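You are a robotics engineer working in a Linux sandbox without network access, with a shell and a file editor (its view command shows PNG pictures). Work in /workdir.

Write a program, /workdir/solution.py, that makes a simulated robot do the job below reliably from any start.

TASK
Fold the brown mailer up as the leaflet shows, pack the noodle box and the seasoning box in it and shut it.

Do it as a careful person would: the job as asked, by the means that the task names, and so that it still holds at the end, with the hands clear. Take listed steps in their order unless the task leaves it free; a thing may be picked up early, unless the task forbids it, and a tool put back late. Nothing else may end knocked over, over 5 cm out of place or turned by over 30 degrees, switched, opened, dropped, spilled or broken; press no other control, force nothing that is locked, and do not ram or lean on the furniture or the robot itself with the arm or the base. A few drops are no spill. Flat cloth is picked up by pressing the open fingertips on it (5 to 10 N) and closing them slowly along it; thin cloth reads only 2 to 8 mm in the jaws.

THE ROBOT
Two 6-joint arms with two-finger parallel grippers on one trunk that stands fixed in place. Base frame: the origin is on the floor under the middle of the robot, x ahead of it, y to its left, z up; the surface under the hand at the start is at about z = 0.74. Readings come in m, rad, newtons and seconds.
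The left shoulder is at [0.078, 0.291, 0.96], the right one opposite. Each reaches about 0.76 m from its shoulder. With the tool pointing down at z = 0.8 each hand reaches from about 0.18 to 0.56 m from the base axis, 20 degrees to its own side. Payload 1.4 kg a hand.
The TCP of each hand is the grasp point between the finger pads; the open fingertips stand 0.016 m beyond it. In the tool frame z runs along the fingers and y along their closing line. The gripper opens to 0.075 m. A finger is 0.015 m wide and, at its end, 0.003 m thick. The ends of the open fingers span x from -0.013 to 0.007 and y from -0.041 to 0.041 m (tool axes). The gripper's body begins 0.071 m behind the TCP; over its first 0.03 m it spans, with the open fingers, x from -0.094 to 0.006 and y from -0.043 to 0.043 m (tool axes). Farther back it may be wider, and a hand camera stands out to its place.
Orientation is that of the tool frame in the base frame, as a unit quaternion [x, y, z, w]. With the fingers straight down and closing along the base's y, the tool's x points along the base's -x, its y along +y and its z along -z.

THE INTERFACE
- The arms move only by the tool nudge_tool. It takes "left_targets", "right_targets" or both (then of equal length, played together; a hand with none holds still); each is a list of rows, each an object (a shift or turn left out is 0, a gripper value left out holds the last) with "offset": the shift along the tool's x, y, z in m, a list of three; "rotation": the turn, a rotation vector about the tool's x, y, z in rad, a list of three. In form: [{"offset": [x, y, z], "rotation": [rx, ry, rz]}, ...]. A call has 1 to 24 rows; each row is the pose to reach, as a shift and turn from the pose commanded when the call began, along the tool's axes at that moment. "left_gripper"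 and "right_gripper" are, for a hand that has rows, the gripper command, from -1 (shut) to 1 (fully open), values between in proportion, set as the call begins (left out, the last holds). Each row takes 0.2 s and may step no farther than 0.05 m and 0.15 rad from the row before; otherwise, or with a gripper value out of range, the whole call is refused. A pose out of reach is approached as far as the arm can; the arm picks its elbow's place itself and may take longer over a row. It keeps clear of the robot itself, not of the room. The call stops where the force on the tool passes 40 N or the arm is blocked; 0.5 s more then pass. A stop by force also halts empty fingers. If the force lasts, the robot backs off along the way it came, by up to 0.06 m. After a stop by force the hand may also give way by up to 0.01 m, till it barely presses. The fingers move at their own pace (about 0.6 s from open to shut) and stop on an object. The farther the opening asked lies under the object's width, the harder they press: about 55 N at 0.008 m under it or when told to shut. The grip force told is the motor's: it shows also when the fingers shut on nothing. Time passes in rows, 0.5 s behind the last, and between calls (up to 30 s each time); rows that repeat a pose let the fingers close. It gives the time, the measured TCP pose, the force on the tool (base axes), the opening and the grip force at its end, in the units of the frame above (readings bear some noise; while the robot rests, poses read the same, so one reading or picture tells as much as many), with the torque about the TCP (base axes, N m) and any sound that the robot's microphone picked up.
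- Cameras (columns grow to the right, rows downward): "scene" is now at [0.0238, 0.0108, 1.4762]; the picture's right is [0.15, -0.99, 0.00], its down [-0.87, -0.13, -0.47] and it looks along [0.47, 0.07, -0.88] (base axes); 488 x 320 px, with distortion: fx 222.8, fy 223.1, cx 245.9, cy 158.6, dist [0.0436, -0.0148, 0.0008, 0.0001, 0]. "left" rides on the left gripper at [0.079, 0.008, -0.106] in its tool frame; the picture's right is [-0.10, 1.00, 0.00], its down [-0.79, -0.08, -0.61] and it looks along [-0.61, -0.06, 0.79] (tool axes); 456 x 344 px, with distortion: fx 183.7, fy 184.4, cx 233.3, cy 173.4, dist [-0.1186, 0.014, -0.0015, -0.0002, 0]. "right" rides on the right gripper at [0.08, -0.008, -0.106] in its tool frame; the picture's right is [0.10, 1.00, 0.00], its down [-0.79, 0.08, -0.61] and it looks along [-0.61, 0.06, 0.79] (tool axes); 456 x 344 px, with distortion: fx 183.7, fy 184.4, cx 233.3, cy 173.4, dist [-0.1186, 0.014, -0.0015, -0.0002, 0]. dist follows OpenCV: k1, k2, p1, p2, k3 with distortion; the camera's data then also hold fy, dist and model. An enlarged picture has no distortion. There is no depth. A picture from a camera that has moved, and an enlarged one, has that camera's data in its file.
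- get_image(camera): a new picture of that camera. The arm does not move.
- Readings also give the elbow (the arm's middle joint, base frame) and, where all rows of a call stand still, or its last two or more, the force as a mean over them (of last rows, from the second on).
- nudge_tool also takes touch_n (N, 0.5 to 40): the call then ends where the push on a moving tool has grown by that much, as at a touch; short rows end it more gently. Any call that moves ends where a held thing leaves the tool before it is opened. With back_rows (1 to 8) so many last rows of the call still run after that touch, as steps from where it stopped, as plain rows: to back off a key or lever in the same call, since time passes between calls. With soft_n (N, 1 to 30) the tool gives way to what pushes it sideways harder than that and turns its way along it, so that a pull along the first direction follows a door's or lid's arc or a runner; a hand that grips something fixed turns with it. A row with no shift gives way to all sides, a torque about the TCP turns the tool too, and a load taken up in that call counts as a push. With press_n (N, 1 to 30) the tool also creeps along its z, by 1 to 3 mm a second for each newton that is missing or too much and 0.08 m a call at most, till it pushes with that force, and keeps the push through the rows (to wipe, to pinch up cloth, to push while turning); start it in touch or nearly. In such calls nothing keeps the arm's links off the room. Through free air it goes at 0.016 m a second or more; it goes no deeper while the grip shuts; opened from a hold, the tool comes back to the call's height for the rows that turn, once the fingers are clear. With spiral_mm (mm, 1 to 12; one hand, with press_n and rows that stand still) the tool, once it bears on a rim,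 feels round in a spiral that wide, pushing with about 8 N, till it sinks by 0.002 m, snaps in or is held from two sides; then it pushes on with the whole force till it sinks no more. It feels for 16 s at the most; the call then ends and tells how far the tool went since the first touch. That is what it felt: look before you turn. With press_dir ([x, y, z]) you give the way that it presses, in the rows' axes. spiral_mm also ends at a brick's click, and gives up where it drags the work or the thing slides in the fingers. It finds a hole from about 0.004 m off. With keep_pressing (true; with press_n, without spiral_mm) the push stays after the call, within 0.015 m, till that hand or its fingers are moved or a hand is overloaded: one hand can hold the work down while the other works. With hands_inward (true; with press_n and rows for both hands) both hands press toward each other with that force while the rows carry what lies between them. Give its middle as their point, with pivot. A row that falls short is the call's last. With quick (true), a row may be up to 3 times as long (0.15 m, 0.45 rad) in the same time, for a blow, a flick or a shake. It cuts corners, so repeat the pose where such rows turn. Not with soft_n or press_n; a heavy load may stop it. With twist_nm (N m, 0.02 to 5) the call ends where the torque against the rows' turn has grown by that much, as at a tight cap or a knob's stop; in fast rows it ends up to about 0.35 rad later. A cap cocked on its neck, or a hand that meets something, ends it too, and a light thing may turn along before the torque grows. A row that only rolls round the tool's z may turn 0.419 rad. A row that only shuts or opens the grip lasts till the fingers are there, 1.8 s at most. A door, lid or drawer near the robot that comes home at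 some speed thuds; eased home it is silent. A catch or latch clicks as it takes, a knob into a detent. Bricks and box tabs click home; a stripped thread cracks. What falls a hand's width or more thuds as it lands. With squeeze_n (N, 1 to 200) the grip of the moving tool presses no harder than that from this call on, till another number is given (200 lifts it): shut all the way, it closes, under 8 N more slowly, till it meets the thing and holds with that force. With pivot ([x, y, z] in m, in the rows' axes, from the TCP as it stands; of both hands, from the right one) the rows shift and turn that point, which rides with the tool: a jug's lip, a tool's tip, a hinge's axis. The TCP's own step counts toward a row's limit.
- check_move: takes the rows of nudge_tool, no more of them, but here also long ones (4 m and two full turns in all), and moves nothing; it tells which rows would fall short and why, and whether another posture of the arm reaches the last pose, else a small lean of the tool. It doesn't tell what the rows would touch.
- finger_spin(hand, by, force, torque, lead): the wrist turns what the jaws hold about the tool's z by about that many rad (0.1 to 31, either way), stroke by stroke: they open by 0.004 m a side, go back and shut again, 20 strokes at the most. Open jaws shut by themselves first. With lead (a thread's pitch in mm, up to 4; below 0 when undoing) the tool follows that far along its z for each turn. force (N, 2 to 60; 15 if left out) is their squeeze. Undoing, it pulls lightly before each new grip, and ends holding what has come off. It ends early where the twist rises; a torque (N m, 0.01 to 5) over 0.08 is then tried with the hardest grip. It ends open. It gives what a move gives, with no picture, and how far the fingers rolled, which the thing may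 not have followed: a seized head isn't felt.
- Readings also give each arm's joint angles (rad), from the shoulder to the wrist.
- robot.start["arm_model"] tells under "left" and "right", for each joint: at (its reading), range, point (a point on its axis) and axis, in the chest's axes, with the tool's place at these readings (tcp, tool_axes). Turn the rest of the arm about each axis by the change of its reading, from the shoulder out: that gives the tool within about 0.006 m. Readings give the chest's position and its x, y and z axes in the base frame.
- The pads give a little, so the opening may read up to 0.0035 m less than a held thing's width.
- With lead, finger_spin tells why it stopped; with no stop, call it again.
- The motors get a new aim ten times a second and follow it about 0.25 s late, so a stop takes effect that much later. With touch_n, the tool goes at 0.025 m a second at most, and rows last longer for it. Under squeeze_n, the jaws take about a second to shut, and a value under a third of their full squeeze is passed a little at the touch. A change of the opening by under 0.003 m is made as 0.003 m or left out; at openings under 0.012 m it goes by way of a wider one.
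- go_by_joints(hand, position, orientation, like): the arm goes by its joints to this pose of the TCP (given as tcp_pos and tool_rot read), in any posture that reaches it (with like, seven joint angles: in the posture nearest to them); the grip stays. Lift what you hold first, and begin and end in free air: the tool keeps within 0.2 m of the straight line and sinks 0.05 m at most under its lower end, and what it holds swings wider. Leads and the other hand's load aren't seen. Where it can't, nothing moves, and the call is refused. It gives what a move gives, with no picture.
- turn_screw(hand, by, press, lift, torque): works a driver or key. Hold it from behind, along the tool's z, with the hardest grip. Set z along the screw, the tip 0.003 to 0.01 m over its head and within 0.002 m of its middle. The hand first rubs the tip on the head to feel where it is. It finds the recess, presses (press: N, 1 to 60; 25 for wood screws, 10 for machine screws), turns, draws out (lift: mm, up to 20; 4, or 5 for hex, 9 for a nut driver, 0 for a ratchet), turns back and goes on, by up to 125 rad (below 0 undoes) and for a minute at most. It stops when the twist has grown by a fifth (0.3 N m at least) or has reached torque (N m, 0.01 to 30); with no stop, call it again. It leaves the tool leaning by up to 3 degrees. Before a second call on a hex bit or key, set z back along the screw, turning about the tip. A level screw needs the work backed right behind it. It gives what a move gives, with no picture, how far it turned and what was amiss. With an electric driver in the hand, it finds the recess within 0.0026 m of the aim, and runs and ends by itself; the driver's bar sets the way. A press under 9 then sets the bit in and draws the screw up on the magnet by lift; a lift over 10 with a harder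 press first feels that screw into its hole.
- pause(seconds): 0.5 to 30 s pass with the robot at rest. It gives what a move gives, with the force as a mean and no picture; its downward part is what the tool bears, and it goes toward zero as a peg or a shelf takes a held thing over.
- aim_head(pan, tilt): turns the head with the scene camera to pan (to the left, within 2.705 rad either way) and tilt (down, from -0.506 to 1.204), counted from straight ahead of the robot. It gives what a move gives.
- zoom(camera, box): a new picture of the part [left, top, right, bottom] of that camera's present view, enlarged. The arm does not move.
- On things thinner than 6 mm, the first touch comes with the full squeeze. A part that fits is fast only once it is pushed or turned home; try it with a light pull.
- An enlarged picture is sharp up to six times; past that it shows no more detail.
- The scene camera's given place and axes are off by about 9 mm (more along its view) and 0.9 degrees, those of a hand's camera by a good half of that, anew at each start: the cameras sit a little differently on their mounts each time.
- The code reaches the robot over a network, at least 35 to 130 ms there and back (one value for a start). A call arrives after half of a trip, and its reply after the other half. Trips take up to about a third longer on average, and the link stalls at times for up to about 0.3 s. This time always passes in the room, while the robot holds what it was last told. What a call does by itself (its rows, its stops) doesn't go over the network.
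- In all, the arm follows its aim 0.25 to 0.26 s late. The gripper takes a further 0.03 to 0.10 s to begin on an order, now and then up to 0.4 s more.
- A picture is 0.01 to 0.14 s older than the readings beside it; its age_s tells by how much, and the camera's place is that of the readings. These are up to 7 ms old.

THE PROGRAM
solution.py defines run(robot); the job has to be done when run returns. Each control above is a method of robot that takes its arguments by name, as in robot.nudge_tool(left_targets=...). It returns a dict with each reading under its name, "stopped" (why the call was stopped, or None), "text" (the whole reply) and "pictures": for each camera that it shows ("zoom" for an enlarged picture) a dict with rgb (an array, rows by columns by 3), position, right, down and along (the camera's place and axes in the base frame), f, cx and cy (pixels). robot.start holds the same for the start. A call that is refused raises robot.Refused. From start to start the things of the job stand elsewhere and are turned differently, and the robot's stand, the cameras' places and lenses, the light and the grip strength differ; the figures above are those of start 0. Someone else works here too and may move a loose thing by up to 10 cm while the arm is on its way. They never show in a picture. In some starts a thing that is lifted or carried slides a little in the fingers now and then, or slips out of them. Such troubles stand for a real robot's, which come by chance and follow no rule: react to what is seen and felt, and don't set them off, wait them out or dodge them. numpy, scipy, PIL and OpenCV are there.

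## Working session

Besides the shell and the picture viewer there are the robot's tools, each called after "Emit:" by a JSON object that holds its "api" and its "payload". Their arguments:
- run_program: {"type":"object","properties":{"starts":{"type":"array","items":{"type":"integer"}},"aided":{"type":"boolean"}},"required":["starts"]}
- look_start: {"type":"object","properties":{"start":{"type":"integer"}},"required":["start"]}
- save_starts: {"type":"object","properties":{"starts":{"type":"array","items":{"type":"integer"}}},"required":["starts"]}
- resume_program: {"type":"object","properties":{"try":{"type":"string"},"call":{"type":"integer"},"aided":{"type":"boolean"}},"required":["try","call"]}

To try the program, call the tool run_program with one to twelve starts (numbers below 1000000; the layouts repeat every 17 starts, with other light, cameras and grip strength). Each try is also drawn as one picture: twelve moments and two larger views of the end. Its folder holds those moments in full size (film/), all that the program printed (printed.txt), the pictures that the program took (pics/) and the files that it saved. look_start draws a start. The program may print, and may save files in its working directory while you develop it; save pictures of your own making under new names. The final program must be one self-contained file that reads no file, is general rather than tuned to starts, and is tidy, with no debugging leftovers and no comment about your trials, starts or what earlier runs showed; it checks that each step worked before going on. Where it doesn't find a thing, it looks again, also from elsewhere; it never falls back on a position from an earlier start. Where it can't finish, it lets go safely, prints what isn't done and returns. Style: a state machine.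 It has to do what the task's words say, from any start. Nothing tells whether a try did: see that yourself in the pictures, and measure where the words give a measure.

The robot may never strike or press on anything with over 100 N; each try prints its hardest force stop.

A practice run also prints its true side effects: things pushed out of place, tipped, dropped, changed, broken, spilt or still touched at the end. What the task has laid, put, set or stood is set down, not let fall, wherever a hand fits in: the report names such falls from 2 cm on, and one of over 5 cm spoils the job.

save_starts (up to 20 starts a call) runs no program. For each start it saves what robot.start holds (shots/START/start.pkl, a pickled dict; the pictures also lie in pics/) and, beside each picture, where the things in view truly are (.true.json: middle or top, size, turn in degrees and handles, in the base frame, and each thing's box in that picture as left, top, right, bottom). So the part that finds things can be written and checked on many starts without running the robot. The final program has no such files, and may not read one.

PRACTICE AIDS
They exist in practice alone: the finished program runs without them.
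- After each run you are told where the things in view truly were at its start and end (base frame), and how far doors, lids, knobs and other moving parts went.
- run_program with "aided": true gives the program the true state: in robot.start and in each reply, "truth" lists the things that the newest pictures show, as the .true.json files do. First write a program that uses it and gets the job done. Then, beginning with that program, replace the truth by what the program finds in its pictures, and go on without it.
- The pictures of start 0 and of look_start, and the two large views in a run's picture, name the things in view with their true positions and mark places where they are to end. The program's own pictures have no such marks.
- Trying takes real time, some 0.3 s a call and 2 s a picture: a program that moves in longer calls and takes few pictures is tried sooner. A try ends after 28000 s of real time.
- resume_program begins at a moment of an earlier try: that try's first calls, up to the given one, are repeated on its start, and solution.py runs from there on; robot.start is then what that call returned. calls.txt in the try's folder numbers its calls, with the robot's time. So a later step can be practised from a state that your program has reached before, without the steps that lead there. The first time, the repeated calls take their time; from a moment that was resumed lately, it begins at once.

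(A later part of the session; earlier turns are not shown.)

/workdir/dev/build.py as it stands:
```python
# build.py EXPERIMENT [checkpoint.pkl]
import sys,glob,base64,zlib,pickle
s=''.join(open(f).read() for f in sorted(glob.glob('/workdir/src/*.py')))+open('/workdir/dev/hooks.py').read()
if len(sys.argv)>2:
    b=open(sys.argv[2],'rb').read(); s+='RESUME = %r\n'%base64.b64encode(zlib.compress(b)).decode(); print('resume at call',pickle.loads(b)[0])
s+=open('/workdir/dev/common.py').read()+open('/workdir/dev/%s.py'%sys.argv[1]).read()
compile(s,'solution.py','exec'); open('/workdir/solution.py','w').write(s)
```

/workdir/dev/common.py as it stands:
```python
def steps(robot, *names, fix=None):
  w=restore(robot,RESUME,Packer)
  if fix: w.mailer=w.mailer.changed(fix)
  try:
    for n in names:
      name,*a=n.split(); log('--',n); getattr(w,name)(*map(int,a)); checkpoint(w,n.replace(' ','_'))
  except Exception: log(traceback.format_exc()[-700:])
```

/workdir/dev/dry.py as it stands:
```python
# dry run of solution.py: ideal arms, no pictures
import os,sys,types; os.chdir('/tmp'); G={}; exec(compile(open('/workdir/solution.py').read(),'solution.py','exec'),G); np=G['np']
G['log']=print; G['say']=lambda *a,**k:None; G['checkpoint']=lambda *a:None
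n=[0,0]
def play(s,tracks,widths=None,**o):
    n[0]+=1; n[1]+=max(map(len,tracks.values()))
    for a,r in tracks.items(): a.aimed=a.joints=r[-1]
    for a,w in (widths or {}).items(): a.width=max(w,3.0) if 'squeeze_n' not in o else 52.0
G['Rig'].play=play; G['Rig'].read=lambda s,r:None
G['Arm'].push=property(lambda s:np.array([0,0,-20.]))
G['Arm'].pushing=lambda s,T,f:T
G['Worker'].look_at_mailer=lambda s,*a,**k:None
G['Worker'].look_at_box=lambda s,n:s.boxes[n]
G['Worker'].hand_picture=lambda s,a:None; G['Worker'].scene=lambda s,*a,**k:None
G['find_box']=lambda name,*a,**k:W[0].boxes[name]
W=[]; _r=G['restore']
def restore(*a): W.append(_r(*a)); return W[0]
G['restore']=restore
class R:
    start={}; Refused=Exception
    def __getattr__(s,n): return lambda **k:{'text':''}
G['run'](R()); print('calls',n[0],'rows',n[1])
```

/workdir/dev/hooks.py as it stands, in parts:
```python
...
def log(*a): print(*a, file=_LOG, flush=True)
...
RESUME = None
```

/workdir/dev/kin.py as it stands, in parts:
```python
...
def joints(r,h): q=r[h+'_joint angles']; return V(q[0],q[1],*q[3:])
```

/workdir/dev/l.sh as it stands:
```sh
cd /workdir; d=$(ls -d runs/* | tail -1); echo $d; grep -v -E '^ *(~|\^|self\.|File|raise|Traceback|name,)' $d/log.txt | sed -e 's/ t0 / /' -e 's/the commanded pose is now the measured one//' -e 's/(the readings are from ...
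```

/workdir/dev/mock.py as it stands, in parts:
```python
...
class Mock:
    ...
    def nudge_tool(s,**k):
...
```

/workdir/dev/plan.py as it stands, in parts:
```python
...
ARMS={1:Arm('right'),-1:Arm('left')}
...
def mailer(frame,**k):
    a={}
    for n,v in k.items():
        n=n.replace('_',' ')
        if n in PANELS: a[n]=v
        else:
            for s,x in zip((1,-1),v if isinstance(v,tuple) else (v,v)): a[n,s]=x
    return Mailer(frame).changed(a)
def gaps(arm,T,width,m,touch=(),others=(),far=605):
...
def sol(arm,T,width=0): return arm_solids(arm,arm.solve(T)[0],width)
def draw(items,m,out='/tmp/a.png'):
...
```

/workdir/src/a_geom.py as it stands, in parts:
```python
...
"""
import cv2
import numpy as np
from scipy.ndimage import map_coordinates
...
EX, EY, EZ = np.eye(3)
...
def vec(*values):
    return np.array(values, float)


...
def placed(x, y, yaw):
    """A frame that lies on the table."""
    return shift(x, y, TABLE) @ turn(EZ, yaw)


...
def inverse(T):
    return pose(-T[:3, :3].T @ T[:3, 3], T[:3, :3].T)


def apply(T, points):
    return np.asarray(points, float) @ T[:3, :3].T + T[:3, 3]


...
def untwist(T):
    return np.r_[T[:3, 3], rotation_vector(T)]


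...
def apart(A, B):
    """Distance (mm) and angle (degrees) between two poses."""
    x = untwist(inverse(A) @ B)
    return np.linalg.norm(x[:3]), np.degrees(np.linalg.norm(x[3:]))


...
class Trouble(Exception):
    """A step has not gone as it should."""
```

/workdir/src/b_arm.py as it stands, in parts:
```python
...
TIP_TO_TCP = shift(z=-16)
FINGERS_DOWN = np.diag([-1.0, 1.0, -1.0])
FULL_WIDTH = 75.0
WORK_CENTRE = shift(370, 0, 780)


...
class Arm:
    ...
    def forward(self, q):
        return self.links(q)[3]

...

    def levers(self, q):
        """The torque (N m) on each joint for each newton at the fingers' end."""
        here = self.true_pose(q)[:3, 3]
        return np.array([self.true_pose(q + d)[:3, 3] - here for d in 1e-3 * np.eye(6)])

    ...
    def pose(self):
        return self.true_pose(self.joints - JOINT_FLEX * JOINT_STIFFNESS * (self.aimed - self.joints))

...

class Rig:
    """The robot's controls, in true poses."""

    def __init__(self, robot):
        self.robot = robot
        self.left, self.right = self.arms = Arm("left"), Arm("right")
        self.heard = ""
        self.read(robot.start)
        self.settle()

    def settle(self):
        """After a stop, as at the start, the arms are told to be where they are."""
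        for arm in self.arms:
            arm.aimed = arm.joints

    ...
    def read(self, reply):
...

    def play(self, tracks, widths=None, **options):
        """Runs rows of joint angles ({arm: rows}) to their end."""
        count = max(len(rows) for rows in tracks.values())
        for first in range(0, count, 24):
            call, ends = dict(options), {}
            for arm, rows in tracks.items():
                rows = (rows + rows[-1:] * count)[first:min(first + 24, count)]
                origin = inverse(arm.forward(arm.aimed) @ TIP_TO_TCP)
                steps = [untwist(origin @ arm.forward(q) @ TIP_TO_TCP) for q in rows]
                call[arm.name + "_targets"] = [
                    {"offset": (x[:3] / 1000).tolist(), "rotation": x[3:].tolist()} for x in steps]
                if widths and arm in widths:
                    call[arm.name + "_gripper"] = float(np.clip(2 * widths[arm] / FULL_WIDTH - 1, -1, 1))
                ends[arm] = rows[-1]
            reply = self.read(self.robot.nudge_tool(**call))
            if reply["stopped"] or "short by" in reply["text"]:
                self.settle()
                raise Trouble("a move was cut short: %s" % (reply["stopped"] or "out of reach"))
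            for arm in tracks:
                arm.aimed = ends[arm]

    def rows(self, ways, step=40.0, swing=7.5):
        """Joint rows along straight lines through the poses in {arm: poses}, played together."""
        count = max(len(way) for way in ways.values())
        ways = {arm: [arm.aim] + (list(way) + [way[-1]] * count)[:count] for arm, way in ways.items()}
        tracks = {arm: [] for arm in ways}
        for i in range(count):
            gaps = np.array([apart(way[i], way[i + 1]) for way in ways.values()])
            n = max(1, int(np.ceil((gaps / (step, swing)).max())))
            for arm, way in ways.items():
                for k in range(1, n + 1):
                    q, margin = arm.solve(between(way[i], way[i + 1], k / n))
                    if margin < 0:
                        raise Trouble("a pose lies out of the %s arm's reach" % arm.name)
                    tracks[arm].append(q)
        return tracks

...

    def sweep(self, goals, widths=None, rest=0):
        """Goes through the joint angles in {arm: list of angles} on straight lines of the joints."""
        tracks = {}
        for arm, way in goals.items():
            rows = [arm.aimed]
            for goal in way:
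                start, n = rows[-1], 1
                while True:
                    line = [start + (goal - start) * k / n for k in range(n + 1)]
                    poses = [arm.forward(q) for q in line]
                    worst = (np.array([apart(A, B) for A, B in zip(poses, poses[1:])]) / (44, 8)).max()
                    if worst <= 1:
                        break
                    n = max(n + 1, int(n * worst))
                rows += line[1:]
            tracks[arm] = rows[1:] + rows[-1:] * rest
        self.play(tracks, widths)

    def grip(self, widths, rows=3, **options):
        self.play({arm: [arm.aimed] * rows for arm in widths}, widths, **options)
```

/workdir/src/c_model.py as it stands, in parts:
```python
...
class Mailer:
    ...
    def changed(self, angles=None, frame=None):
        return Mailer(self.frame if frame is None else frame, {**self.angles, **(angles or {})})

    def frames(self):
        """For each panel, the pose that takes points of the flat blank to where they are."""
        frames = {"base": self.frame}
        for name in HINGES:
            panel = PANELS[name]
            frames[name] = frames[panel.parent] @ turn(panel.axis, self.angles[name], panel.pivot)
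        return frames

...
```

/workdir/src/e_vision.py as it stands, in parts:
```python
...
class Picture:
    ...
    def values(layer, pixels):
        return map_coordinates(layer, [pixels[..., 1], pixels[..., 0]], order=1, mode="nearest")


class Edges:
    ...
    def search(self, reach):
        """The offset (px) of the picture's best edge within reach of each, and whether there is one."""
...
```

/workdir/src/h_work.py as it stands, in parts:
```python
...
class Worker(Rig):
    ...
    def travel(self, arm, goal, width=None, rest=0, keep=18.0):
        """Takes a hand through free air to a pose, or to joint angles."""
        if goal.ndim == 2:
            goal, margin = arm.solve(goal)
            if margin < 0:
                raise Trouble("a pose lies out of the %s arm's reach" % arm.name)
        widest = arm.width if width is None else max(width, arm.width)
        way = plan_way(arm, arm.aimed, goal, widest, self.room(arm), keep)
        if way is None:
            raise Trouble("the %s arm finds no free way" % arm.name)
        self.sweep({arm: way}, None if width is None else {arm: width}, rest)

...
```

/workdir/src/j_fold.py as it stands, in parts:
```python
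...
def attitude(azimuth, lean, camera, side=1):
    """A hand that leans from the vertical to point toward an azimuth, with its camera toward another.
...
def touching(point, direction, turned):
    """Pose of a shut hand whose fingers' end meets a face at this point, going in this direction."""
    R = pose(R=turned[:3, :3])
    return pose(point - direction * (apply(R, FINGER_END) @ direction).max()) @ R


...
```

Emit:
{"api": "resume_program", "payload": {"try": "031_start0", "call": 261, "aided": true}}

```text
start 0: the program ran to its end; ended at 649 s after 11 calls; force stops 0; side effects: kit box is still touched; kit box right side is still touched; kit box right inner is still touched; picture: runs/033_start0/film.png
truly, at the start (base frame, m): brown mailer middle [0.408, -0.043, 0.741], turned -27.0 degrees; noodle box middle [0.5, 0.472, 0.751], turned 47.0 degrees; brown mailer inside top [0.41, -0.039, 0.743], turned -27.0 degrees; seasoning box middle [0.326, -0.277, 0.749], turned 115.0 degrees; brown mailer front wall middle [0.367, -0.123, 0.741], turned to 0.0 degrees (shut 90.0, open 0.0); brown mailer left front ear middle [0.26, -0.066, 0.741], turned to -0.0 degrees (shut 90.0, open 0.0); brown mailer left outer wall middle [0.293, 0.017, 0.741], turned to -0.0 degrees (shut 90.0, open 0.0); brown mailer left back ear middle [0.342, 0.092, 0.741], turned to 0.0 degrees (shut 90.0, open 0.0); brown mailer left lid wing middle [0.393, 0.168, 0.741], turned to 0.0 degrees (shut 90.0, open 0.0); brown mailer left wall top middle [0.262, 0.033, 0.741], turned to -0.0 degrees (shut 90.0, open 0.0); brown mailer left inner wall middle [0.231, 0.049, 0.741], turned to -0.0 degrees (shut 90.0, open 0.0); brown mailer right front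 ear middle [0.475, -0.178, 0.741], turned to -0.0 degrees (shut 90.0, open 0.0); brown mailer back wall middle [0.45, 0.038, 0.741], turned to -0.0 degrees (shut 90.0, open 0.0); brown mailer right outer wall middle [0.524, -0.103, 0.741], turned to -0.0 degrees (shut 90.0, open 0.0); brown mailer lid middle [0.491, 0.117, 0.741], turned to -0.0 degrees (shut 90.0, open 0.0); brown mailer right wall top middle [0.554, -0.119, 0.741], turned to 0.0 degrees (shut 90.0, open 0.0)
truly, at the end (base frame, m): brown mailer middle [0.374, -0.007, 0.741], turned -88.0 degrees; brown mailer inside top [0.378, -0.007, 0.743], turned -88.0 degrees; brown mailer right inner wall middle [0.378, -0.085, 0.78], turned to 97.5 degrees (shut 90.0, open 0.0); brown mailer right wall top middle [0.378, -0.101, 0.806], turned to 56.6 degrees (shut 90.0, open 0.0); brown mailer right outer wall middle [0.378, -0.105, 0.773], turned to 90.8 degrees (shut 90.0, open 0.0); brown mailer right front ear middle [0.34, -0.102, 0.776], turned to 93.4 degrees (shut 90.0, open 0.0); brown mailer left front ear middle [0.331, 0.088, 0.776], turned to 85.9 degrees (shut 90.0, open 0.0); brown mailer front wall middle [0.31, -0.01, 0.772], turned to 79.8 degrees (shut 90.0, open 0.0); brown mailer left back ear middle [0.408, 0.094, 0.775], turned to 79.7 degrees (shut 90.0, open 0.0); brown mailer left outer wall middle [0.368, 0.123, 0.742], turned to 0.1 degrees (shut 90.0, open 0.0); brown mailer back wall middle [0.438, -0.004, 0.773], turned to 80.6 degrees (shut 90.0, open 0.0); brown mailer right lid wing middle [0.456, -0.114, 0.861], turned to 1.5 degrees (shut 90.0, open 0.0); brown mailer left wall top middle [0.367, 0.158, 0.742], turned to -0.1 degrees (shut 90.0, open 0.0); brown mailer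 lid middle [0.452, -0.004, 0.861], turned to 0.9 degrees (shut 90.0, open 0.0); brown mailer left lid wing middle [0.447, 0.107, 0.861], turned to 1.0 degrees (shut 90.0, open 0.0); brown mailer left inner wall middle [0.365, 0.192, 0.742], turned to -0.0 degrees (shut 90.0, open 0.0)
truly, parts that move: brown mailer front wall turns from 90 (shut) to 0 (open) degrees: 0 at the start, 0 to 79.8 on the way, 79.8 at the end; brown mailer left front ear turns from 90 (shut) to 0 (open) degrees: -0 at the start, -0 to 85.9 on the way, 85.9 at the end; brown mailer left outer wall turns from 90 (shut) to 0 (open) degrees: -0 at the start, -0 to 0.1 on the way, 0.1 at the end; brown mailer left back ear turns from 90 (shut) to 0 (open) degrees: 0 at the start, 0 to 79.8 on the way, 79.7 at the end; brown mailer left lid wing turns from 90 (shut) to 0 (open) degrees: 0 at the start, 0 to 1 on the way, 1 at the end; brown mailer left wall top turns from 90 (shut) to 0 (open) degrees: -0 at the start, -0.1 to -0 on the way, -0.1 at the end; brown mailer left inner wall turns from 90 (shut) to 0 (open) degrees: -0 at the start, -0 to -0 on the way, -0 at the end; brown mailer right front ear turns from 90 (shut) to 0 (open) degrees: -0 at the start, -0 to 99.2 on the way, 93.4 at the end
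```

```bash
cd /workdir && bash dev/l.sh 'L[bf]e\|[LR]w' | tail -n +8
```

```text
#271 648s close r [86.6 0.9 34.3] P[-1 2 -8] w26 M[374, -7, 741] y-88.0 B=81 F=80 Rbe=94 Rfe=94 Ri=96 Ro=91 Rt=58
== checkpoint roll_side_1 call 271 t 648 M[374, -7, 741] y-88.0 B=81 F=80 Rbe=94 Rfe=94 Ri=96 Ro=91 Rt=58
-- free_holder 1
 !! #272 stopped in row 2 (right hand): the held thing left the tool; 
))
<run_path>.Trouble: a move was cut short: stopped in row 2 (right hand): the held thing left the tool; 
```

```bash
cd /workdir && tail -3 runs/033_start0/calls.txt | cut -c1-300; cat > dev/x7.py <<'EOF'
def run(robot):
  w=restore(robot,RESUME,Packer); L,R=w.left,w.right
  def show(t): log(t,[(a.name,a.pose[:3,3].round(1),a.force,a.width) for a in w.arms])
  show('start')
  r=w.read(w.robot.nudge_tool(left_targets=[{'offset':[0,0,0]}]*3)); log(r['stopped']); show('left still')
  r=w.read(w.robot.nudge_tool(left_targets=[{'offset':[0,0,-0.001*k]} for k in range(3)])); log(r['stopped']); show('left 2mm'); log(r['text'][-600:])
  r=w.read(w.robot.pause(seconds=1)); show('pause')
  r=w.read(w.robot.nudge_tool(left_targets=[{'offset':[0,0,0.003*k]} for k in range(8)])); log(r['stopped']); show('left down')
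  r=w.read(w.robot.nudge_tool(right_targets=[{'offset':[0,0,0.003*k]} for k in range(8)],touch_n=3)); log(r['stopped']); show('right touch')
  r=w.read(w.robot.pause(seconds=1)); show('pause')
EOF
python3 dev/build.py x7 runs/033_start0/ck_roll_side_1.pkl
```

```text
270 646.7 s nudge_tool
271 647.8 s nudge_tool
272 649.1 s nudge_tool
resume at call 271
```

Emit:
{"api": "resume_program", "payload": {"try": "033_start0", "call": 271, "aided": true}}

```text
start 0: the program ran to its end; ended at 658 s after 6 calls; force stops 1, the hardest at 46 N; side effects: kit box is still touched; kit box right side is still touched; kit box right inner is still touched; picture: runs/034_start0/film.png
truly, at the start (base frame, m): brown mailer middle [0.408, -0.043, 0.741], turned -27.0 degrees; noodle box middle [0.5, 0.472, 0.751], turned 47.0 degrees; brown mailer inside top [0.41, -0.039, 0.743], turned -27.0 degrees; seasoning box middle [0.326, -0.277, 0.749], turned 115.0 degrees; brown mailer front wall middle [0.367, -0.123, 0.741], turned to 0.0 degrees (shut 90.0, open 0.0); brown mailer left front ear middle [0.26, -0.066, 0.741], turned to -0.0 degrees (shut 90.0, open 0.0); brown mailer left outer wall middle [0.293, 0.017, 0.741], turned to -0.0 degrees (shut 90.0, open 0.0); brown mailer left back ear middle [0.342, 0.092, 0.741], turned to 0.0 degrees (shut 90.0, open 0.0); brown mailer left lid wing middle [0.393, 0.168, 0.741], turned to 0.0 degrees (shut 90.0, open 0.0); brown mailer left wall top middle [0.262, 0.033, 0.741], turned to -0.0 degrees (shut 90.0, open 0.0); brown mailer left inner wall middle [0.231, 0.049, 0.741], turned to -0.0 degrees (shut 90.0, open 0.0); brown mailer right front ear middle [0.475, -0.178, 0.741], turned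 to -0.0 degrees (shut 90.0, open 0.0); brown mailer back wall middle [0.45, 0.038, 0.741], turned to -0.0 degrees (shut 90.0, open 0.0); brown mailer right outer wall middle [0.524, -0.103, 0.741], turned to -0.0 degrees (shut 90.0, open 0.0); brown mailer lid middle [0.491, 0.117, 0.741], turned to -0.0 degrees (shut 90.0, open 0.0); brown mailer right wall top middle [0.554, -0.119, 0.741], turned to 0.0 degrees (shut 90.0, open 0.0)
truly, at the end (base frame, m): brown mailer middle [0.375, -0.007, 0.741], turned -88.0 degrees; brown mailer inside top [0.379, -0.007, 0.743], turned -88.0 degrees; brown mailer right inner wall middle [0.378, -0.087, 0.78], turned to 99.4 degrees (shut 90.0, open 0.0); brown mailer right outer wall middle [0.379, -0.105, 0.773], turned to 90.5 degrees (shut 90.0, open 0.0); brown mailer right wall top middle [0.379, -0.102, 0.806], turned to 56.2 degrees (shut 90.0, open 0.0); brown mailer right front ear middle [0.341, -0.103, 0.776], turned to 92.5 degrees (shut 90.0, open 0.0); brown mailer left front ear middle [0.333, 0.088, 0.776], turned to 85.9 degrees (shut 90.0, open 0.0); brown mailer front wall middle [0.311, -0.01, 0.772], turned to 80.3 degrees (shut 90.0, open 0.0); brown mailer left back ear middle [0.409, 0.094, 0.775], turned to 79.7 degrees (shut 90.0, open 0.0); brown mailer left outer wall middle [0.37, 0.122, 0.742], turned to 0.2 degrees (shut 90.0, open 0.0); brown mailer back wall middle [0.439, -0.005, 0.773], turned to 80.6 degrees (shut 90.0, open 0.0); brown mailer right lid wing middle [0.457, -0.115, 0.861], turned to 1.4 degrees (shut 90.0, open 0.0); brown mailer left wall top middle [0.368, 0.157, 0.742], turned to -0.1 degrees (shut 90.0, open 0.0); brown mailer lid middle [0.453, -0.004, 0.86], turned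 to 0.8 degrees (shut 90.0, open 0.0); brown mailer left lid wing middle [0.448, 0.106, 0.861], turned to 1.0 degrees (shut 90.0, open 0.0); brown mailer left inner wall middle [0.367, 0.191, 0.742], turned to -0.0 degrees (shut 90.0, open 0.0)
truly, parts that move: brown mailer front wall turns from 90 (shut) to 0 (open) degrees: 0 at the start, 0 to 80.3 on the way, 80.3 at the end; brown mailer left front ear turns from 90 (shut) to 0 (open) degrees: -0 at the start, -0 to 85.9 on the way, 85.9 at the end; brown mailer left outer wall turns from 90 (shut) to 0 (open) degrees: -0 at the start, -0 to 0.2 on the way, 0.2 at the end; brown mailer left back ear turns from 90 (shut) to 0 (open) degrees: 0 at the start, 0 to 79.8 on the way, 79.7 at the end; brown mailer left lid wing turns from 90 (shut) to 0 (open) degrees: 0 at the start, 0 to 1 on the way, 1 at the end; brown mailer left wall top turns from 90 (shut) to 0 (open) degrees: -0 at the start, -0.1 to -0 on the way, -0.1 at the end; brown mailer left inner wall turns from 90 (shut) to 0 (open) degrees: -0 at the start, -0 to -0 on the way, -0 at the end; brown mailer right front ear turns from 90 (shut) to 0 (open) degrees: -0 at the start, -0 to 99.2 on the way, 92.5 at the end
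```

```bash
cd /workdir && bash dev/l.sh | sed 's/array//g'
```

```text
runs/034_start0
start [('left', ([363.1, 30.7, 744.1]), ([-1.9, 4.2, 26 ]), 0.0), ('right', ([381 , -92 , 774.3]), ([-0.5, -1 , 7.6]), 26.4)]
 !! #272 stopped in row 3 (right hand): the held thing left the tool; 
stopped in row 3 (right hand): the held thing left the tool; 
left still [('left', ([365.6, 28 , 747.7]), ([-1.3, 2.1, 9.6]), 0.0), ('right', ([381.6, -92.1, 774.5]), ([-0.2, -1.2, 0.7]), 26.1)]
None
left 2mm [('left', ([366.3, 28.7, 748.8]), ([2.2, -1.3, 3.6]), 0.0), ('right', ([381.6, -92.1, 774.5]), ([-1.9, -1.4, 1.7]), 26.1)]
0.654, 0.557, 0.0, 2.115, 0.03, 1.264, -0.557]
left_elbow: [0.1869, 0.2028, 1.184]
right_tcp_pos: [0.3689, -0.0932, 0.7888]
right_tool_rot: [-0.051, 0.967, -0.008, 0.248]
right_contact_force: [-1.9, -1.4, 1.7]
right_moment: [0.07, -0.07, 0.03]
right_gripper_width: 0.0261
right_gripper_force: 1.7
right_joint angles: [0.665, 0.429, 0.0, 2.155, 0.145, 1.864, 0.499]
right_elbow: [0.1619, -0.2199, 1.2001]
left joints allow a turn about the tool's z of: [1.396, -2.793]
chest position: [-0.0, -0.0, 0.96]
chest axes: [[1.0, 0.0, 0.0001], [0.0, 1.0, 0.0], [-0.0001, 0.0, 1.0]]
head pan, tilt: [0.0, 1.1]
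pause [('left', ([366.3, 28.7, 748.9]), ([2.1, -1.6, 3.3]), 0.0), ('right', ([381.6, -92.1, 774.5]), ([-1.7, -1 , 2.4]), 26.1)]
 !! #275 stopped in row 8 (left hand): the force on the tool passed its limit at 46 N 
stopped in row 8 (left hand): the force on the tool passed its limit at 46 N 
left down [('left', ([365.5, 25.4, 747.6]), ([1.5, -1.1, 6.5]), 0.3), ('right', ([381.9, -92.5, 774.9]), ([-2 , -1 , 1.5]), 25.8)]
 !! #276 stopped in row 4 (right hand): the force on the tool changed by as much as was asked; the commanded pose now lies on the row's line, as far along as the tool got
stopped in row 4 (right hand): the force on the tool changed by as much as was asked; the commanded pose now lies on the row's line, as far along as the tool got
right touch [('left', ([365.6, 24.9, 748.7]), ([0 , 0.5, 2.3]), 0.0), ('right', ([383 , -93.3, 773.9]), ([3 , 2.7, -0.4]), 25.8)]
pause [('left', ([365.5, 24.9, 748.7]), ([-0.8, 0.7, 1.9]), 0.0), ('right', ([382 , -92.2, 773.7]), ([1.4, 1.5, -1.6]), 25.8)]
```

```bash
cd /workdir && python3 - <<'EOF'
s=open('src/b_arm.py').read()
a=s.index('    def play(self'); b=s.index('    def rows(self')
s=s[:a]+'''    def play(self, tracks, widths=None, **options):
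        """Runs rows of joint angles ({arm: rows}) to their end.

        A stop because card has sprung from the fingers lets both arms go slack; they are then taken on again.
        """
        tracks = evened(tracks)
        while any(tracks.values()):
            call = dict(options)
            for arm, rows in tracks.items():
                origin = inverse(arm.forward(arm.aimed) @ TIP_TO_TCP)
                steps = [untwist(origin @ arm.forward(q) @ TIP_TO_TCP) for q in rows[:CALL_ROWS]]
                call[arm.name + "_targets"] = [
                    {"offset": (x[:3] / 1000).tolist(), "rotation": x[3:].tolist()} for x in steps]
                if widths and arm in widths:
                    call[arm.name + "_gripper"] = float(np.clip(2 * widths[arm] / FULL_WIDTH - 1, -1, 1))
            reply = self.read(self.robot.nudge_tool(**call))
            emptied = re.search(r"row (\\d+).*left the tool", reply["stopped"] or "")
            if emptied:
                rest = {arm: tracks.get(arm, [arm.aimed] * CALL_ROWS)[int(emptied[1]) - 1:] for arm in self.arms}
                self.settle()
                back = evened({arm: arm.bridge(arm.aimed, rows[0]) for arm, rows in rest.items()})
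                tracks = evened({arm: back[arm] + rows[1:] * (arm in tracks) for arm, rows in rest.items()})
            elif reply["stopped"] or "short by" in reply["text"]:
                self.settle()
                raise Trouble("a move was cut short: %s" % (reply["stopped"] or "out of reach"))
            else:
                for arm, rows in tracks.items():
                    arm.aimed, tracks[arm] = rows[:CALL_ROWS][-1], rows[CALL_ROWS:]

'''+s[b:]
a=s.index('    def sweep(self'); b=s.index('    def grip(self')
s=s[:a]+'''    def sweep(self, arm, way, width=None, rest=0):
        """Goes through these joint angles on straight lines of the joints."""
        rows = [q for a, b in zip([arm.aimed] + way, way) for q in arm.bridge(a, b)]
        self.play({arm: rows + rows[-1:] * rest}, None if width is None else {arm: width})

'''+s[b:]
s=s.replace('''    def levers(self, q):''','''    def bridge(self, start, goal):
        """Rows of joint angles on the straight line after `start`, as few as the limit on a row allows."""
        count = 1
        while True:
            rows = list(np.linspace(start, goal, count + 1))
            poses = [self.forward(q) for q in rows]
            worst = (np.array([apart(A, B) for A, B in zip(poses, poses[1:])]) / (44, 8)).max()
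            if worst <= 1:
                return rows[1:]
            count = max(count + 1, int(count * worst))

    def levers(self, q):''')
s=s.replace('''class Rig:
''','''def evened(tracks):
    """The same lists, the shorter ones filled up with their last entry."""
    count = max(len(rows) for rows in tracks.values())
    return {arm: (list(rows) + [rows[-1]] * count)[:count] for arm, rows in tracks.items()}


class Rig:
''')
s=s.replace('''        count = max(len(way) for way in ways.values())
        ways = {arm: [arm.aim] + (list(way) + [way[-1]] * count)[:count] for arm, way in ways.items()}
        tracks = {arm: [] for arm in ways}
        for i in range(count):
''','''        count = max(len(way) for way in ways.values())
        ways = {arm: [arm.aim] + way for arm, way in evened(ways).items()}
        tracks = {arm: [] for arm in ways}
        for i in range(count):
''')
s=s.replace("FULL_WIDTH = 75.0\n","FULL_WIDTH = 75.0\nCALL_ROWS = 24\n")
open('src/b_arm.py','w').write(s)
s=open('src/a_geom.py').read().replace('import cv2\n','import re\n\nimport cv2\n'); open('src/a_geom.py','w').write(s)
s=open('src/h_work.py').read().replace("self.sweep({arm: way}, None if width is None else {arm: width}, rest)","self.sweep(arm, way, width, rest)"); open('src/h_work.py','w').write(s)
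EOF
grep -n "sweep(" src/*.py dev/x*.py
cat > dev/x6.py <<'EOF'
def run(robot): steps(robot,'free_holder 1','right_back -1','pinch_front 1','home_side 1')
EOF
python3 dev/build.py x6 runs/033_start0/ck_roll_side_1.pkl && python3 dev/dry.py
```

```text
src/b_arm.py:217:    def sweep(self, arm, way, width=None, rest=0):
src/h_work.py:43:        self.sweep(arm, way, width, rest)
resume at call 271
-- free_holder 1
-- right_back -1
-- pinch_front 1
-- home_side 1
calls 17 rows 98
```

Emit:
{"api": "resume_program", "payload": {"try": "033_start0", "call": 271, "aided": true}}

```text
start 0: the program ran to its end; ended at 685 s after 19 calls; force stops 0; side effects: kit box front is still touched; picture: runs/035_start0/film.png
truly, at the start (base frame, m): brown mailer middle [0.408, -0.043, 0.741], turned -27.0 degrees; noodle box middle [0.5, 0.472, 0.751], turned 47.0 degrees; brown mailer inside top [0.41, -0.039, 0.743], turned -27.0 degrees; seasoning box middle [0.326, -0.277, 0.749], turned 115.0 degrees; brown mailer front wall middle [0.367, -0.123, 0.741], turned to 0.0 degrees (shut 90.0, open 0.0); brown mailer left front ear middle [0.26, -0.066, 0.741], turned to -0.0 degrees (shut 90.0, open 0.0); brown mailer left outer wall middle [0.293, 0.017, 0.741], turned to -0.0 degrees (shut 90.0, open 0.0); brown mailer left back ear middle [0.342, 0.092, 0.741], turned to 0.0 degrees (shut 90.0, open 0.0); brown mailer left lid wing middle [0.393, 0.168, 0.741], turned to 0.0 degrees (shut 90.0, open 0.0); brown mailer left wall top middle [0.262, 0.033, 0.741], turned to -0.0 degrees (shut 90.0, open 0.0); brown mailer left inner wall middle [0.231, 0.049, 0.741], turned to -0.0 degrees (shut 90.0, open 0.0); brown mailer right front ear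 middle [0.475, -0.178, 0.741], turned to -0.0 degrees (shut 90.0, open 0.0); brown mailer back wall middle [0.45, 0.038, 0.741], turned to -0.0 degrees (shut 90.0, open 0.0); brown mailer right outer wall middle [0.524, -0.103, 0.741], turned to -0.0 degrees (shut 90.0, open 0.0); brown mailer lid middle [0.491, 0.117, 0.741], turned to -0.0 degrees (shut 90.0, open 0.0); brown mailer right wall top middle [0.554, -0.119, 0.741], turned to 0.0 degrees (shut 90.0, open 0.0)
truly, at the end (base frame, m): brown mailer middle [0.37, -0.011, 0.744], turned -88.0 degrees; brown mailer inside top [0.374, -0.011, 0.745], turned -88.0 degrees; seasoning box middle [0.32, -0.453, 0.749], turned 180.0 degrees; brown mailer left front ear middle [0.333, 0.085, 0.772], turned to 85.8 degrees (shut 90.0, open 0.0); brown mailer front wall middle [0.311, -0.013, 0.775], turned to 89.9 degrees (shut 90.0, open 0.0); brown mailer left outer wall middle [0.365, 0.119, 0.741], turned to 1.2 degrees (shut 90.0, open 0.0); brown mailer left back ear middle [0.403, 0.091, 0.774], turned to 79.7 degrees (shut 90.0, open 0.0); brown mailer left wall top middle [0.363, 0.154, 0.742], turned to 0.0 degrees (shut 90.0, open 0.0); brown mailer back wall middle [0.433, -0.008, 0.775], turned to 83.5 degrees (shut 90.0, open 0.0); brown mailer left inner wall middle [0.362, 0.188, 0.742], turned to 0.0 degrees (shut 90.0, open 0.0); brown mailer left lid wing middle [0.437, 0.105, 0.862], turned to 1.3 degrees (shut 90.0, open 0.0); brown mailer lid middle [0.442, -0.005, 0.863], turned to 0.7 degrees (shut 90.0, open 0.0); brown mailer right front ear middle [0.342, -0.108, 0.776], turned to 87.1 degrees (shut 90.0, open 0.0); brown mailer right inner wall middle [0.375, -0.119, 0.815], turned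 to 69.8 degrees (shut 90.0, open 0.0); brown mailer right outer wall middle [0.375, -0.128, 0.771], turned to 51.6 degrees (shut 90.0, open 0.0); brown mailer tuck flap middle [0.442, -0.004, 0.948], turned to 18.3 degrees (shut 90.0, open 0.0)
truly, parts that move: brown mailer front wall turns from 90 (shut) to 0 (open) degrees: 0 at the start, 0 to 90 on the way, 89.9 at the end; brown mailer left front ear turns from 90 (shut) to 0 (open) degrees: -0 at the start, -0 to 85.9 on the way, 85.8 at the end; brown mailer left outer wall turns from 90 (shut) to 0 (open) degrees: -0 at the start, -0 to 1.4 on the way, 1.2 at the end; brown mailer left back ear turns from 90 (shut) to 0 (open) degrees: 0 at the start, 0 to 79.7 on the way, 79.7 at the end; brown mailer left lid wing turns from 90 (shut) to 0 (open) degrees: 0 at the start, 0 to 2.8 on the way, 1.3 at the end; brown mailer left wall top turns from 90 (shut) to 0 (open) degrees: -0 at the start, -0.1 to -0 on the way, 0 at the end; brown mailer left inner wall turns from 90 (shut) to 0 (open) degrees: -0 at the start, -0 to -0 on the way, 0 at the end; brown mailer right front ear turns from 90 (shut) to 0 (open) degrees: -0 at the start, -0 to 93.8 on the way, 87.1 at the end
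```

```bash
cd /workdir && bash dev/l.sh 'L[bf]e\|[LR]w' | grep -v checkpoint
```

```text
runs/035_start0
-- free_holder 1
 !! #272 stopped in row 3 (right hand): the held thing left the tool; 
#274 652s let go l [-56.3 -14.2 56 ] P[-2 -3 6] w0 M[374, -7, 741] y-88.0 B=81 F=80 Rfe=93 Ri=98 Ro=91 Rt=57
-- right_back -1
#276 659s upright l [-125.2 58.4 130.9] P[-0 -0 0] w0 M[372, -7, 741] y-86.0 B=91 F=80 Lid=2 Rfe=92 Ri=99 Ro=90 Rt=57 T=18
#277 662s left l [-174.9 80.2 159.3] P[-2 -1 5] w0 M[372, -7, 741] y-86.0 B=89 F=80 Lid=2 Rfe=91 Ri=99 Ro=90 Rt=57 T=18
-- pinch_front 1
#280 669s pinch l [-64.1 -62.6 38.4] P[-2 -1 5] w3 M[372, -7, 742] y-87.0 B=87 F=89 Lid=1 Rfe=90 Ri=100 Ro=89 Rt=57
-- home_side 1
#281 671s close r [92.5 -0 27.9] P[-2 3 -7] w16 M[372, -6, 741] y-87.0 B=87 F=89 Lid=1 Rfe=90 Ri=111 Ro=90 Rt=60
#282 672s close r [93.2 0.3 24.1] P[-0 1 -2] w12 M[372, -6, 741] y-87.0 B=87 F=89 Lid=1 Rfe=90 Ri=116 Ro=90 Rt=60
#283 673s close r [95.5 0.2 23.3] P[-1 5 -12] w8 M[372, -6, 742] y-87.0 B=87 F=89 Lid=1 Rfe=90 Ri=119 Ro=90 Rt=60
#284 674s close r [95.7 0.2 23.2] P[-2 9 -21] w8 M[372, -6, 742] y-87.0 B=87 F=89 Lid=1 Rfe=90 Ri=119 Ro=90 Rt=60
#285 675s close r [97.2 -1.9 19.2] P[-3 10 -24] w8 M[372, -6, 742] y-87.0 B=87 F=89 Lid=1 Rfe=90 Ri=119 Ro=90 Rt=61
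 look#290 0.93 n234 off[4 3] 0.8 Lid=-2/1 T=22/18 Rbe=79/94 Ro=48/52 Rt=48/34 Ri=55/70
#290 684s rolled r [580.3 -223.6 230.3] P[-1 1 -6] w28 M[370, -11, 744] y-88.0 t1 B=84 F=90 Lo=1 Rfe=87 Ri=70 Ro=52 Rt=34 T=18
```

```bash
cd /workdir
cat > /tmp/p2.py <<'EOF'
exec(open('/workdir/dev/plan.py').read())
import itertools
F=placed(390,0,0); H,W=ARMS[-1],ARMS[1]
res=[]
for xh,yh,az,lean in itertools.product((-35,-20,-5),(22,30),(0,8,350),(25,35,45)):
    m=mailer(F,back=86,front=20,flap=24)
    Th=F@touching(vec(xh,yh,3),-EZ,attitude(az,lean,180))
    g=np.minimum(gaps(H,Th,0,m,touch=['base']),gaps(H,Th,0,mailer(F,back=86,front=150,flap=24),touch=['base']))
    if min(g[0]-4,g[1],g[3])<4: continue
    S=sol(H,Th)
    for xw,azw,l2 in itertools.product((0,15,30),(90,105,120),(42,52)):
        worst=np.full(5,99.)
        for a,l,az_ in ((100,55,azw),(150,l2,azw)):
            m=mailer(F,back=86,front=a,flap=24); fr=m.frames()['front']
            T=touching(apply(fr,(xw,-106,0)),fr[:3,2],F@attitude(az_,l,180+az_-90))
            worst=np.minimum(worst,gaps(W,T,0,m,touch=['front'],others=[S]))
        if min(worst[0]-4,worst[1],worst[3],worst[4])>4: res.append((abs(xw-xh),-min(g[1],worst[1],worst[4]),xh,yh,az,lean,xw,azw,l2,g.round(),worst.round()))
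for r in sorted(res,key=lambda r:r[:2])[:8]: print(r)
print(len(res))
EOF
python3 /tmp/p2.py
```

```text
0
```

```bash
cd /workdir && cat > /tmp/p2.py <<'EOF'
exec(open('/workdir/dev/plan.py').read())
import itertools
F=placed(390,0,0); H,W=ARMS[-1],ARMS[1]
for xh,yh,az,lean in ((-35,20,8,35),(-35,22,0,35),(-20,22,0,45),(-20,22,0,25),(-35,22,350,35)):
    m=mailer(F,back=86,front=20,flap=24)
    Th=F@touching(vec(xh,yh,3),-EZ,attitude(az,lean,180))
    print(xh,yh,az,lean,gaps(H,Th,0,m,touch=['base']).round(),gaps(H,Th,0,mailer(F,back=86,front=150,flap=24),touch=['base']).round())
m=mailer(F,back=86,front=148,flap=24); fr=m.frames()['front']
Th=F@touching(vec(-35,20,3),-EZ,attitude(8,35,180))
T=touching(apply(fr,(30,-106,0)),fr[:3,2],F@attitude(90,42,180))
print(gaps(W,T,0,m,touch=['front'],others=[sol(H,Th)]))
cv2.imwrite('/tmp/a.png',draw([sol(H,Th),sol(W,T)],m))
EOF
python3 /tmp/p2.py
```

```text
-35 20 8 35 [58.  4. 22. 23. 99.] [58.  4. 22. 23. 99.]
-35 22 0 35 [55. -4. 23. 23. 99.] [55. -4. 23. 23. 99.]
-20 22 0 45 [50. -4. 19. 13. 99.] [50. -4. 19. 13. 99.]
-20 22 0 25 [66. -7. 30. 26. 99.] [66. -7. 30. 26. 99.]
-35 22 350 35 [ 49. -15.  22.  23.  99.] [ 49. -15.  22.  23.  99.]
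[49.44 20.59 99.   40.24 23.25]
```

View /tmp/a.png

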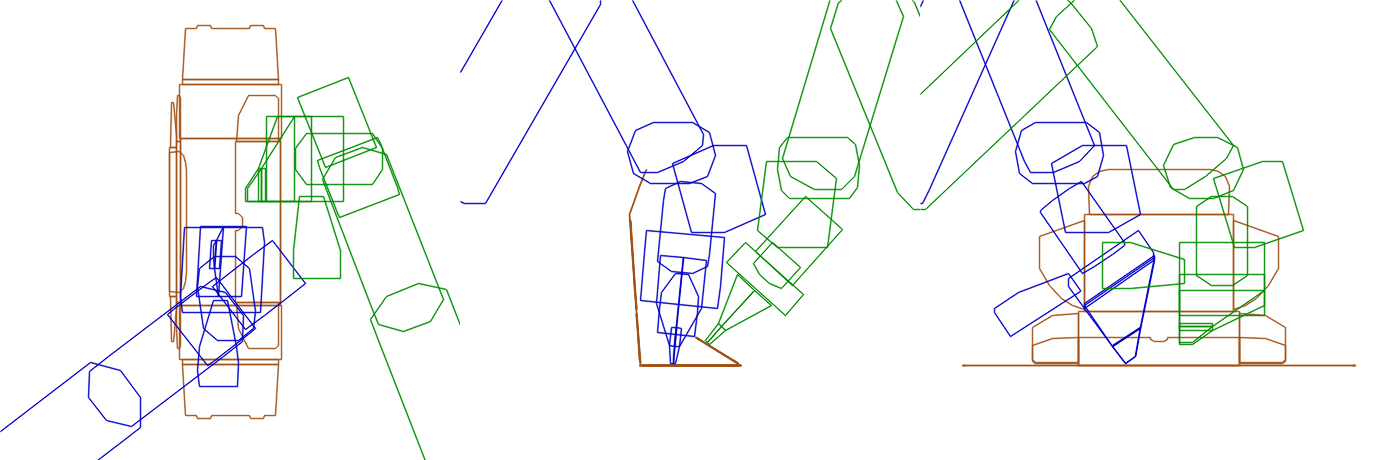

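```bash
cd /workdir && cat > /tmp/p2.py <<'EOF'
exec(open('/workdir/dev/plan.py').read())
import itertools
F=placed(390,0,0); H,W=ARMS[-1],ARMS[1]
res=[]
for xh,yh,az,lean in itertools.product((-35,-15,10),(20,25,30),(8,14,20,28),(20,35,45)):
    Th=F@touching(vec(xh,yh,3),-EZ,attitude(az,lean,180))
    g=gaps(H,Th,0,mailer(F,back=87,front=150,flap=24),touch=['base'])
    if min(g[0]-4,g[1],g[3])<4: continue
    S=sol(H,Th)
    for dx,l in itertools.product((0,15,30),(55,62)):
        worst=np.full(5,99.)
        for a in (20,150):
            m=mailer(F,back=87,front=a,flap=24); fr=m.frames()['front']
            T=touching(apply(fr,(xh+dx,-106,0)),fr[:3,2],F@attitude(90,l,180))
            worst=np.minimum(worst,gaps(W,T,0,m,touch=['front'],others=[S]))
        res.append((-min(g[1],worst[1],worst[3],worst[4]-5)+dx/8,xh,yh,az,lean,dx,l,g.round(),worst.round()))
for r in sorted(res,key=lambda r:r[:1])[:8]: print(r)
print(len(res))
EOF
python3 /tmp/p2.py
```

```text
(np.float64(-10.441595896719084), -15, 30, 28, 35, 0, 62, array([54., 10., 18., 23., 99.]), array([26., 21., -2., 13., 16.]))
(np.float64(-9.426021796521278), -15, 20, 28, 20, 0, 62, array([50.,  9., 34., 26., 99.]), array([26., 21., -2., 13., 20.]))
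(np.float64(-9.300073559568801), -35, 20, 28, 20, 0, 62, array([52.,  9., 33., 26., 99.]), array([27., 21., -2., 13., 20.]))
(np.float64(-8.994180453327225), -35, 30, 28, 35, 0, 62, array([53.,  9., 18., 23., 99.]), array([27., 21., -2., 13., 16.]))
(np.float64(-8.972108298689548), 10, 20, 28, 20, 0, 62, array([48.,  9., 33., 26., 99.]), array([26., 21., -2., 13., 20.]))
(np.float64(-8.566595896719084), -15, 30, 28, 35, 15, 62, array([54., 10., 18., 23., 99.]), array([26., 21., -2., 13., 16.]))
(np.float64(-8.32653088878061), 10, 30, 28, 35, 0, 62, array([54.,  8., 18., 23., 99.]), array([26., 21., -2., 13., 16.]))
(np.float64(-8.236280773623676), 10, 20, 28, 20, 0, 55, array([48.,  9., 33., 26., 99.]), array([34., 20., -0., 23., 13.]))
192
```

```bash
cd /workdir && cat > /tmp/p3.py <<'EOF'
exec(open('/workdir/dev/plan.py').read())
import itertools
F=placed(390,0,0); H,W=ARMS[1],ARMS[-1]
for yh,lean in ((-32,58),(-42,58),(-42,63),(-47,58)):
    Th=F@touching(vec(0,yh,3),-EZ,attitude(90,lean,180))
    print(yh,lean,[gaps(H,Th,0,mailer(F,back=b,front=22,flap=24),touch=['base']).round().tolist()[:4] for b in (100,144,150)])
F=placed(375,0,-90)
for ear,y,azs,ls,cs in (('back ear',83,(100,110,120,130),(30,40,47),(240,263,285)),('front ear',-83,(178,195,210,225),(20,30,38),(195,225,255,290))):
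  res=[]
  for az,l,c in itertools.product(azs,ls,cs):
    worst=np.full(5,99.)
    for s in (1,-1):
      m=mailer(F,back=85,front=89,flap=24,back_ear=88,front_ear=88).changed({(ear,s):150})
      if ear=='back ear': m=m.changed({('front ear',s):-10})
      wall=m.frames()['front']
      Th=pose(apply(wall,(-62*s,-98,1.5)))@pose(R=F[:3,:3])@attitude(180,30,0,-s)
      fr=m.frames()[ear,s]
      T=touching(apply(fr,(137*s,y,0)),fr[:3,2],F@attitude(az,l,c,s))
      worst=np.minimum(worst,gaps(ARMS[s],T,0,m,touch=[(ear,s)],others=[sol(ARMS[-s],Th,3)]))
    res.append((-min(worst[0],worst[1],worst[2]*3+14,worst[3],worst[4]-3),az,l,c,worst.round()))
  for r in sorted(res,key=lambda r:r[0])[:4]: print(ear,r[1:])
  print('  now',[r[1:] for r in res if r[1:4] in ((120,47,263),(178,38,195))])
EOF
python3 /tmp/p3.py
```

```text
-32 58 [[34.0, 2.0, 10.0, 12.0], [34.0, 2.0, 10.0, 12.0], [34.0, -16.0, 10.0, 12.0]]
-42 58 [[33.0, -0.0, 8.0, 12.0], [33.0, -0.0, 8.0, 12.0], [33.0, -10.0, 8.0, 12.0]]
-42 63 [[28.0, -7.0, 7.0, 3.0], [28.0, -7.0, 7.0, 3.0], [28.0, -7.0, 7.0, 3.0]]
-47 58 [[33.0, -1.0, 99.0, 12.0], [33.0, -1.0, 99.0, 12.0], [33.0, -9.0, 99.0, 12.0]]
back ear (100, 40, 263, array([46., 11.,  3., 42., 40.]))
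back ear (100, 40, 285, array([49., 11.,  1., 42., 20.]))
back ear (100, 40, 240, array([42.,  9.,  8., 41., 36.]))
back ear (110, 47, 240, array([33.,  8., 12., 39., 40.]))
  now [(120, 47, 263, array([35.,  7.,  6., 39., 47.]))]
front ear (178, 30, 195, array([22., 12.,  4., 31., 41.]))
front ear (178, 38, 195, array([25., 10.,  4., 25., 56.]))
front ear (178, 20, 195, array([18., 10.,  3., 38., 23.]))
front ear (195, 38, 195, array([26.,  9.,  7., 25., 57.]))
  now [(178, 38, 195, array([25., 10.,  4., 25., 56.]))]
```

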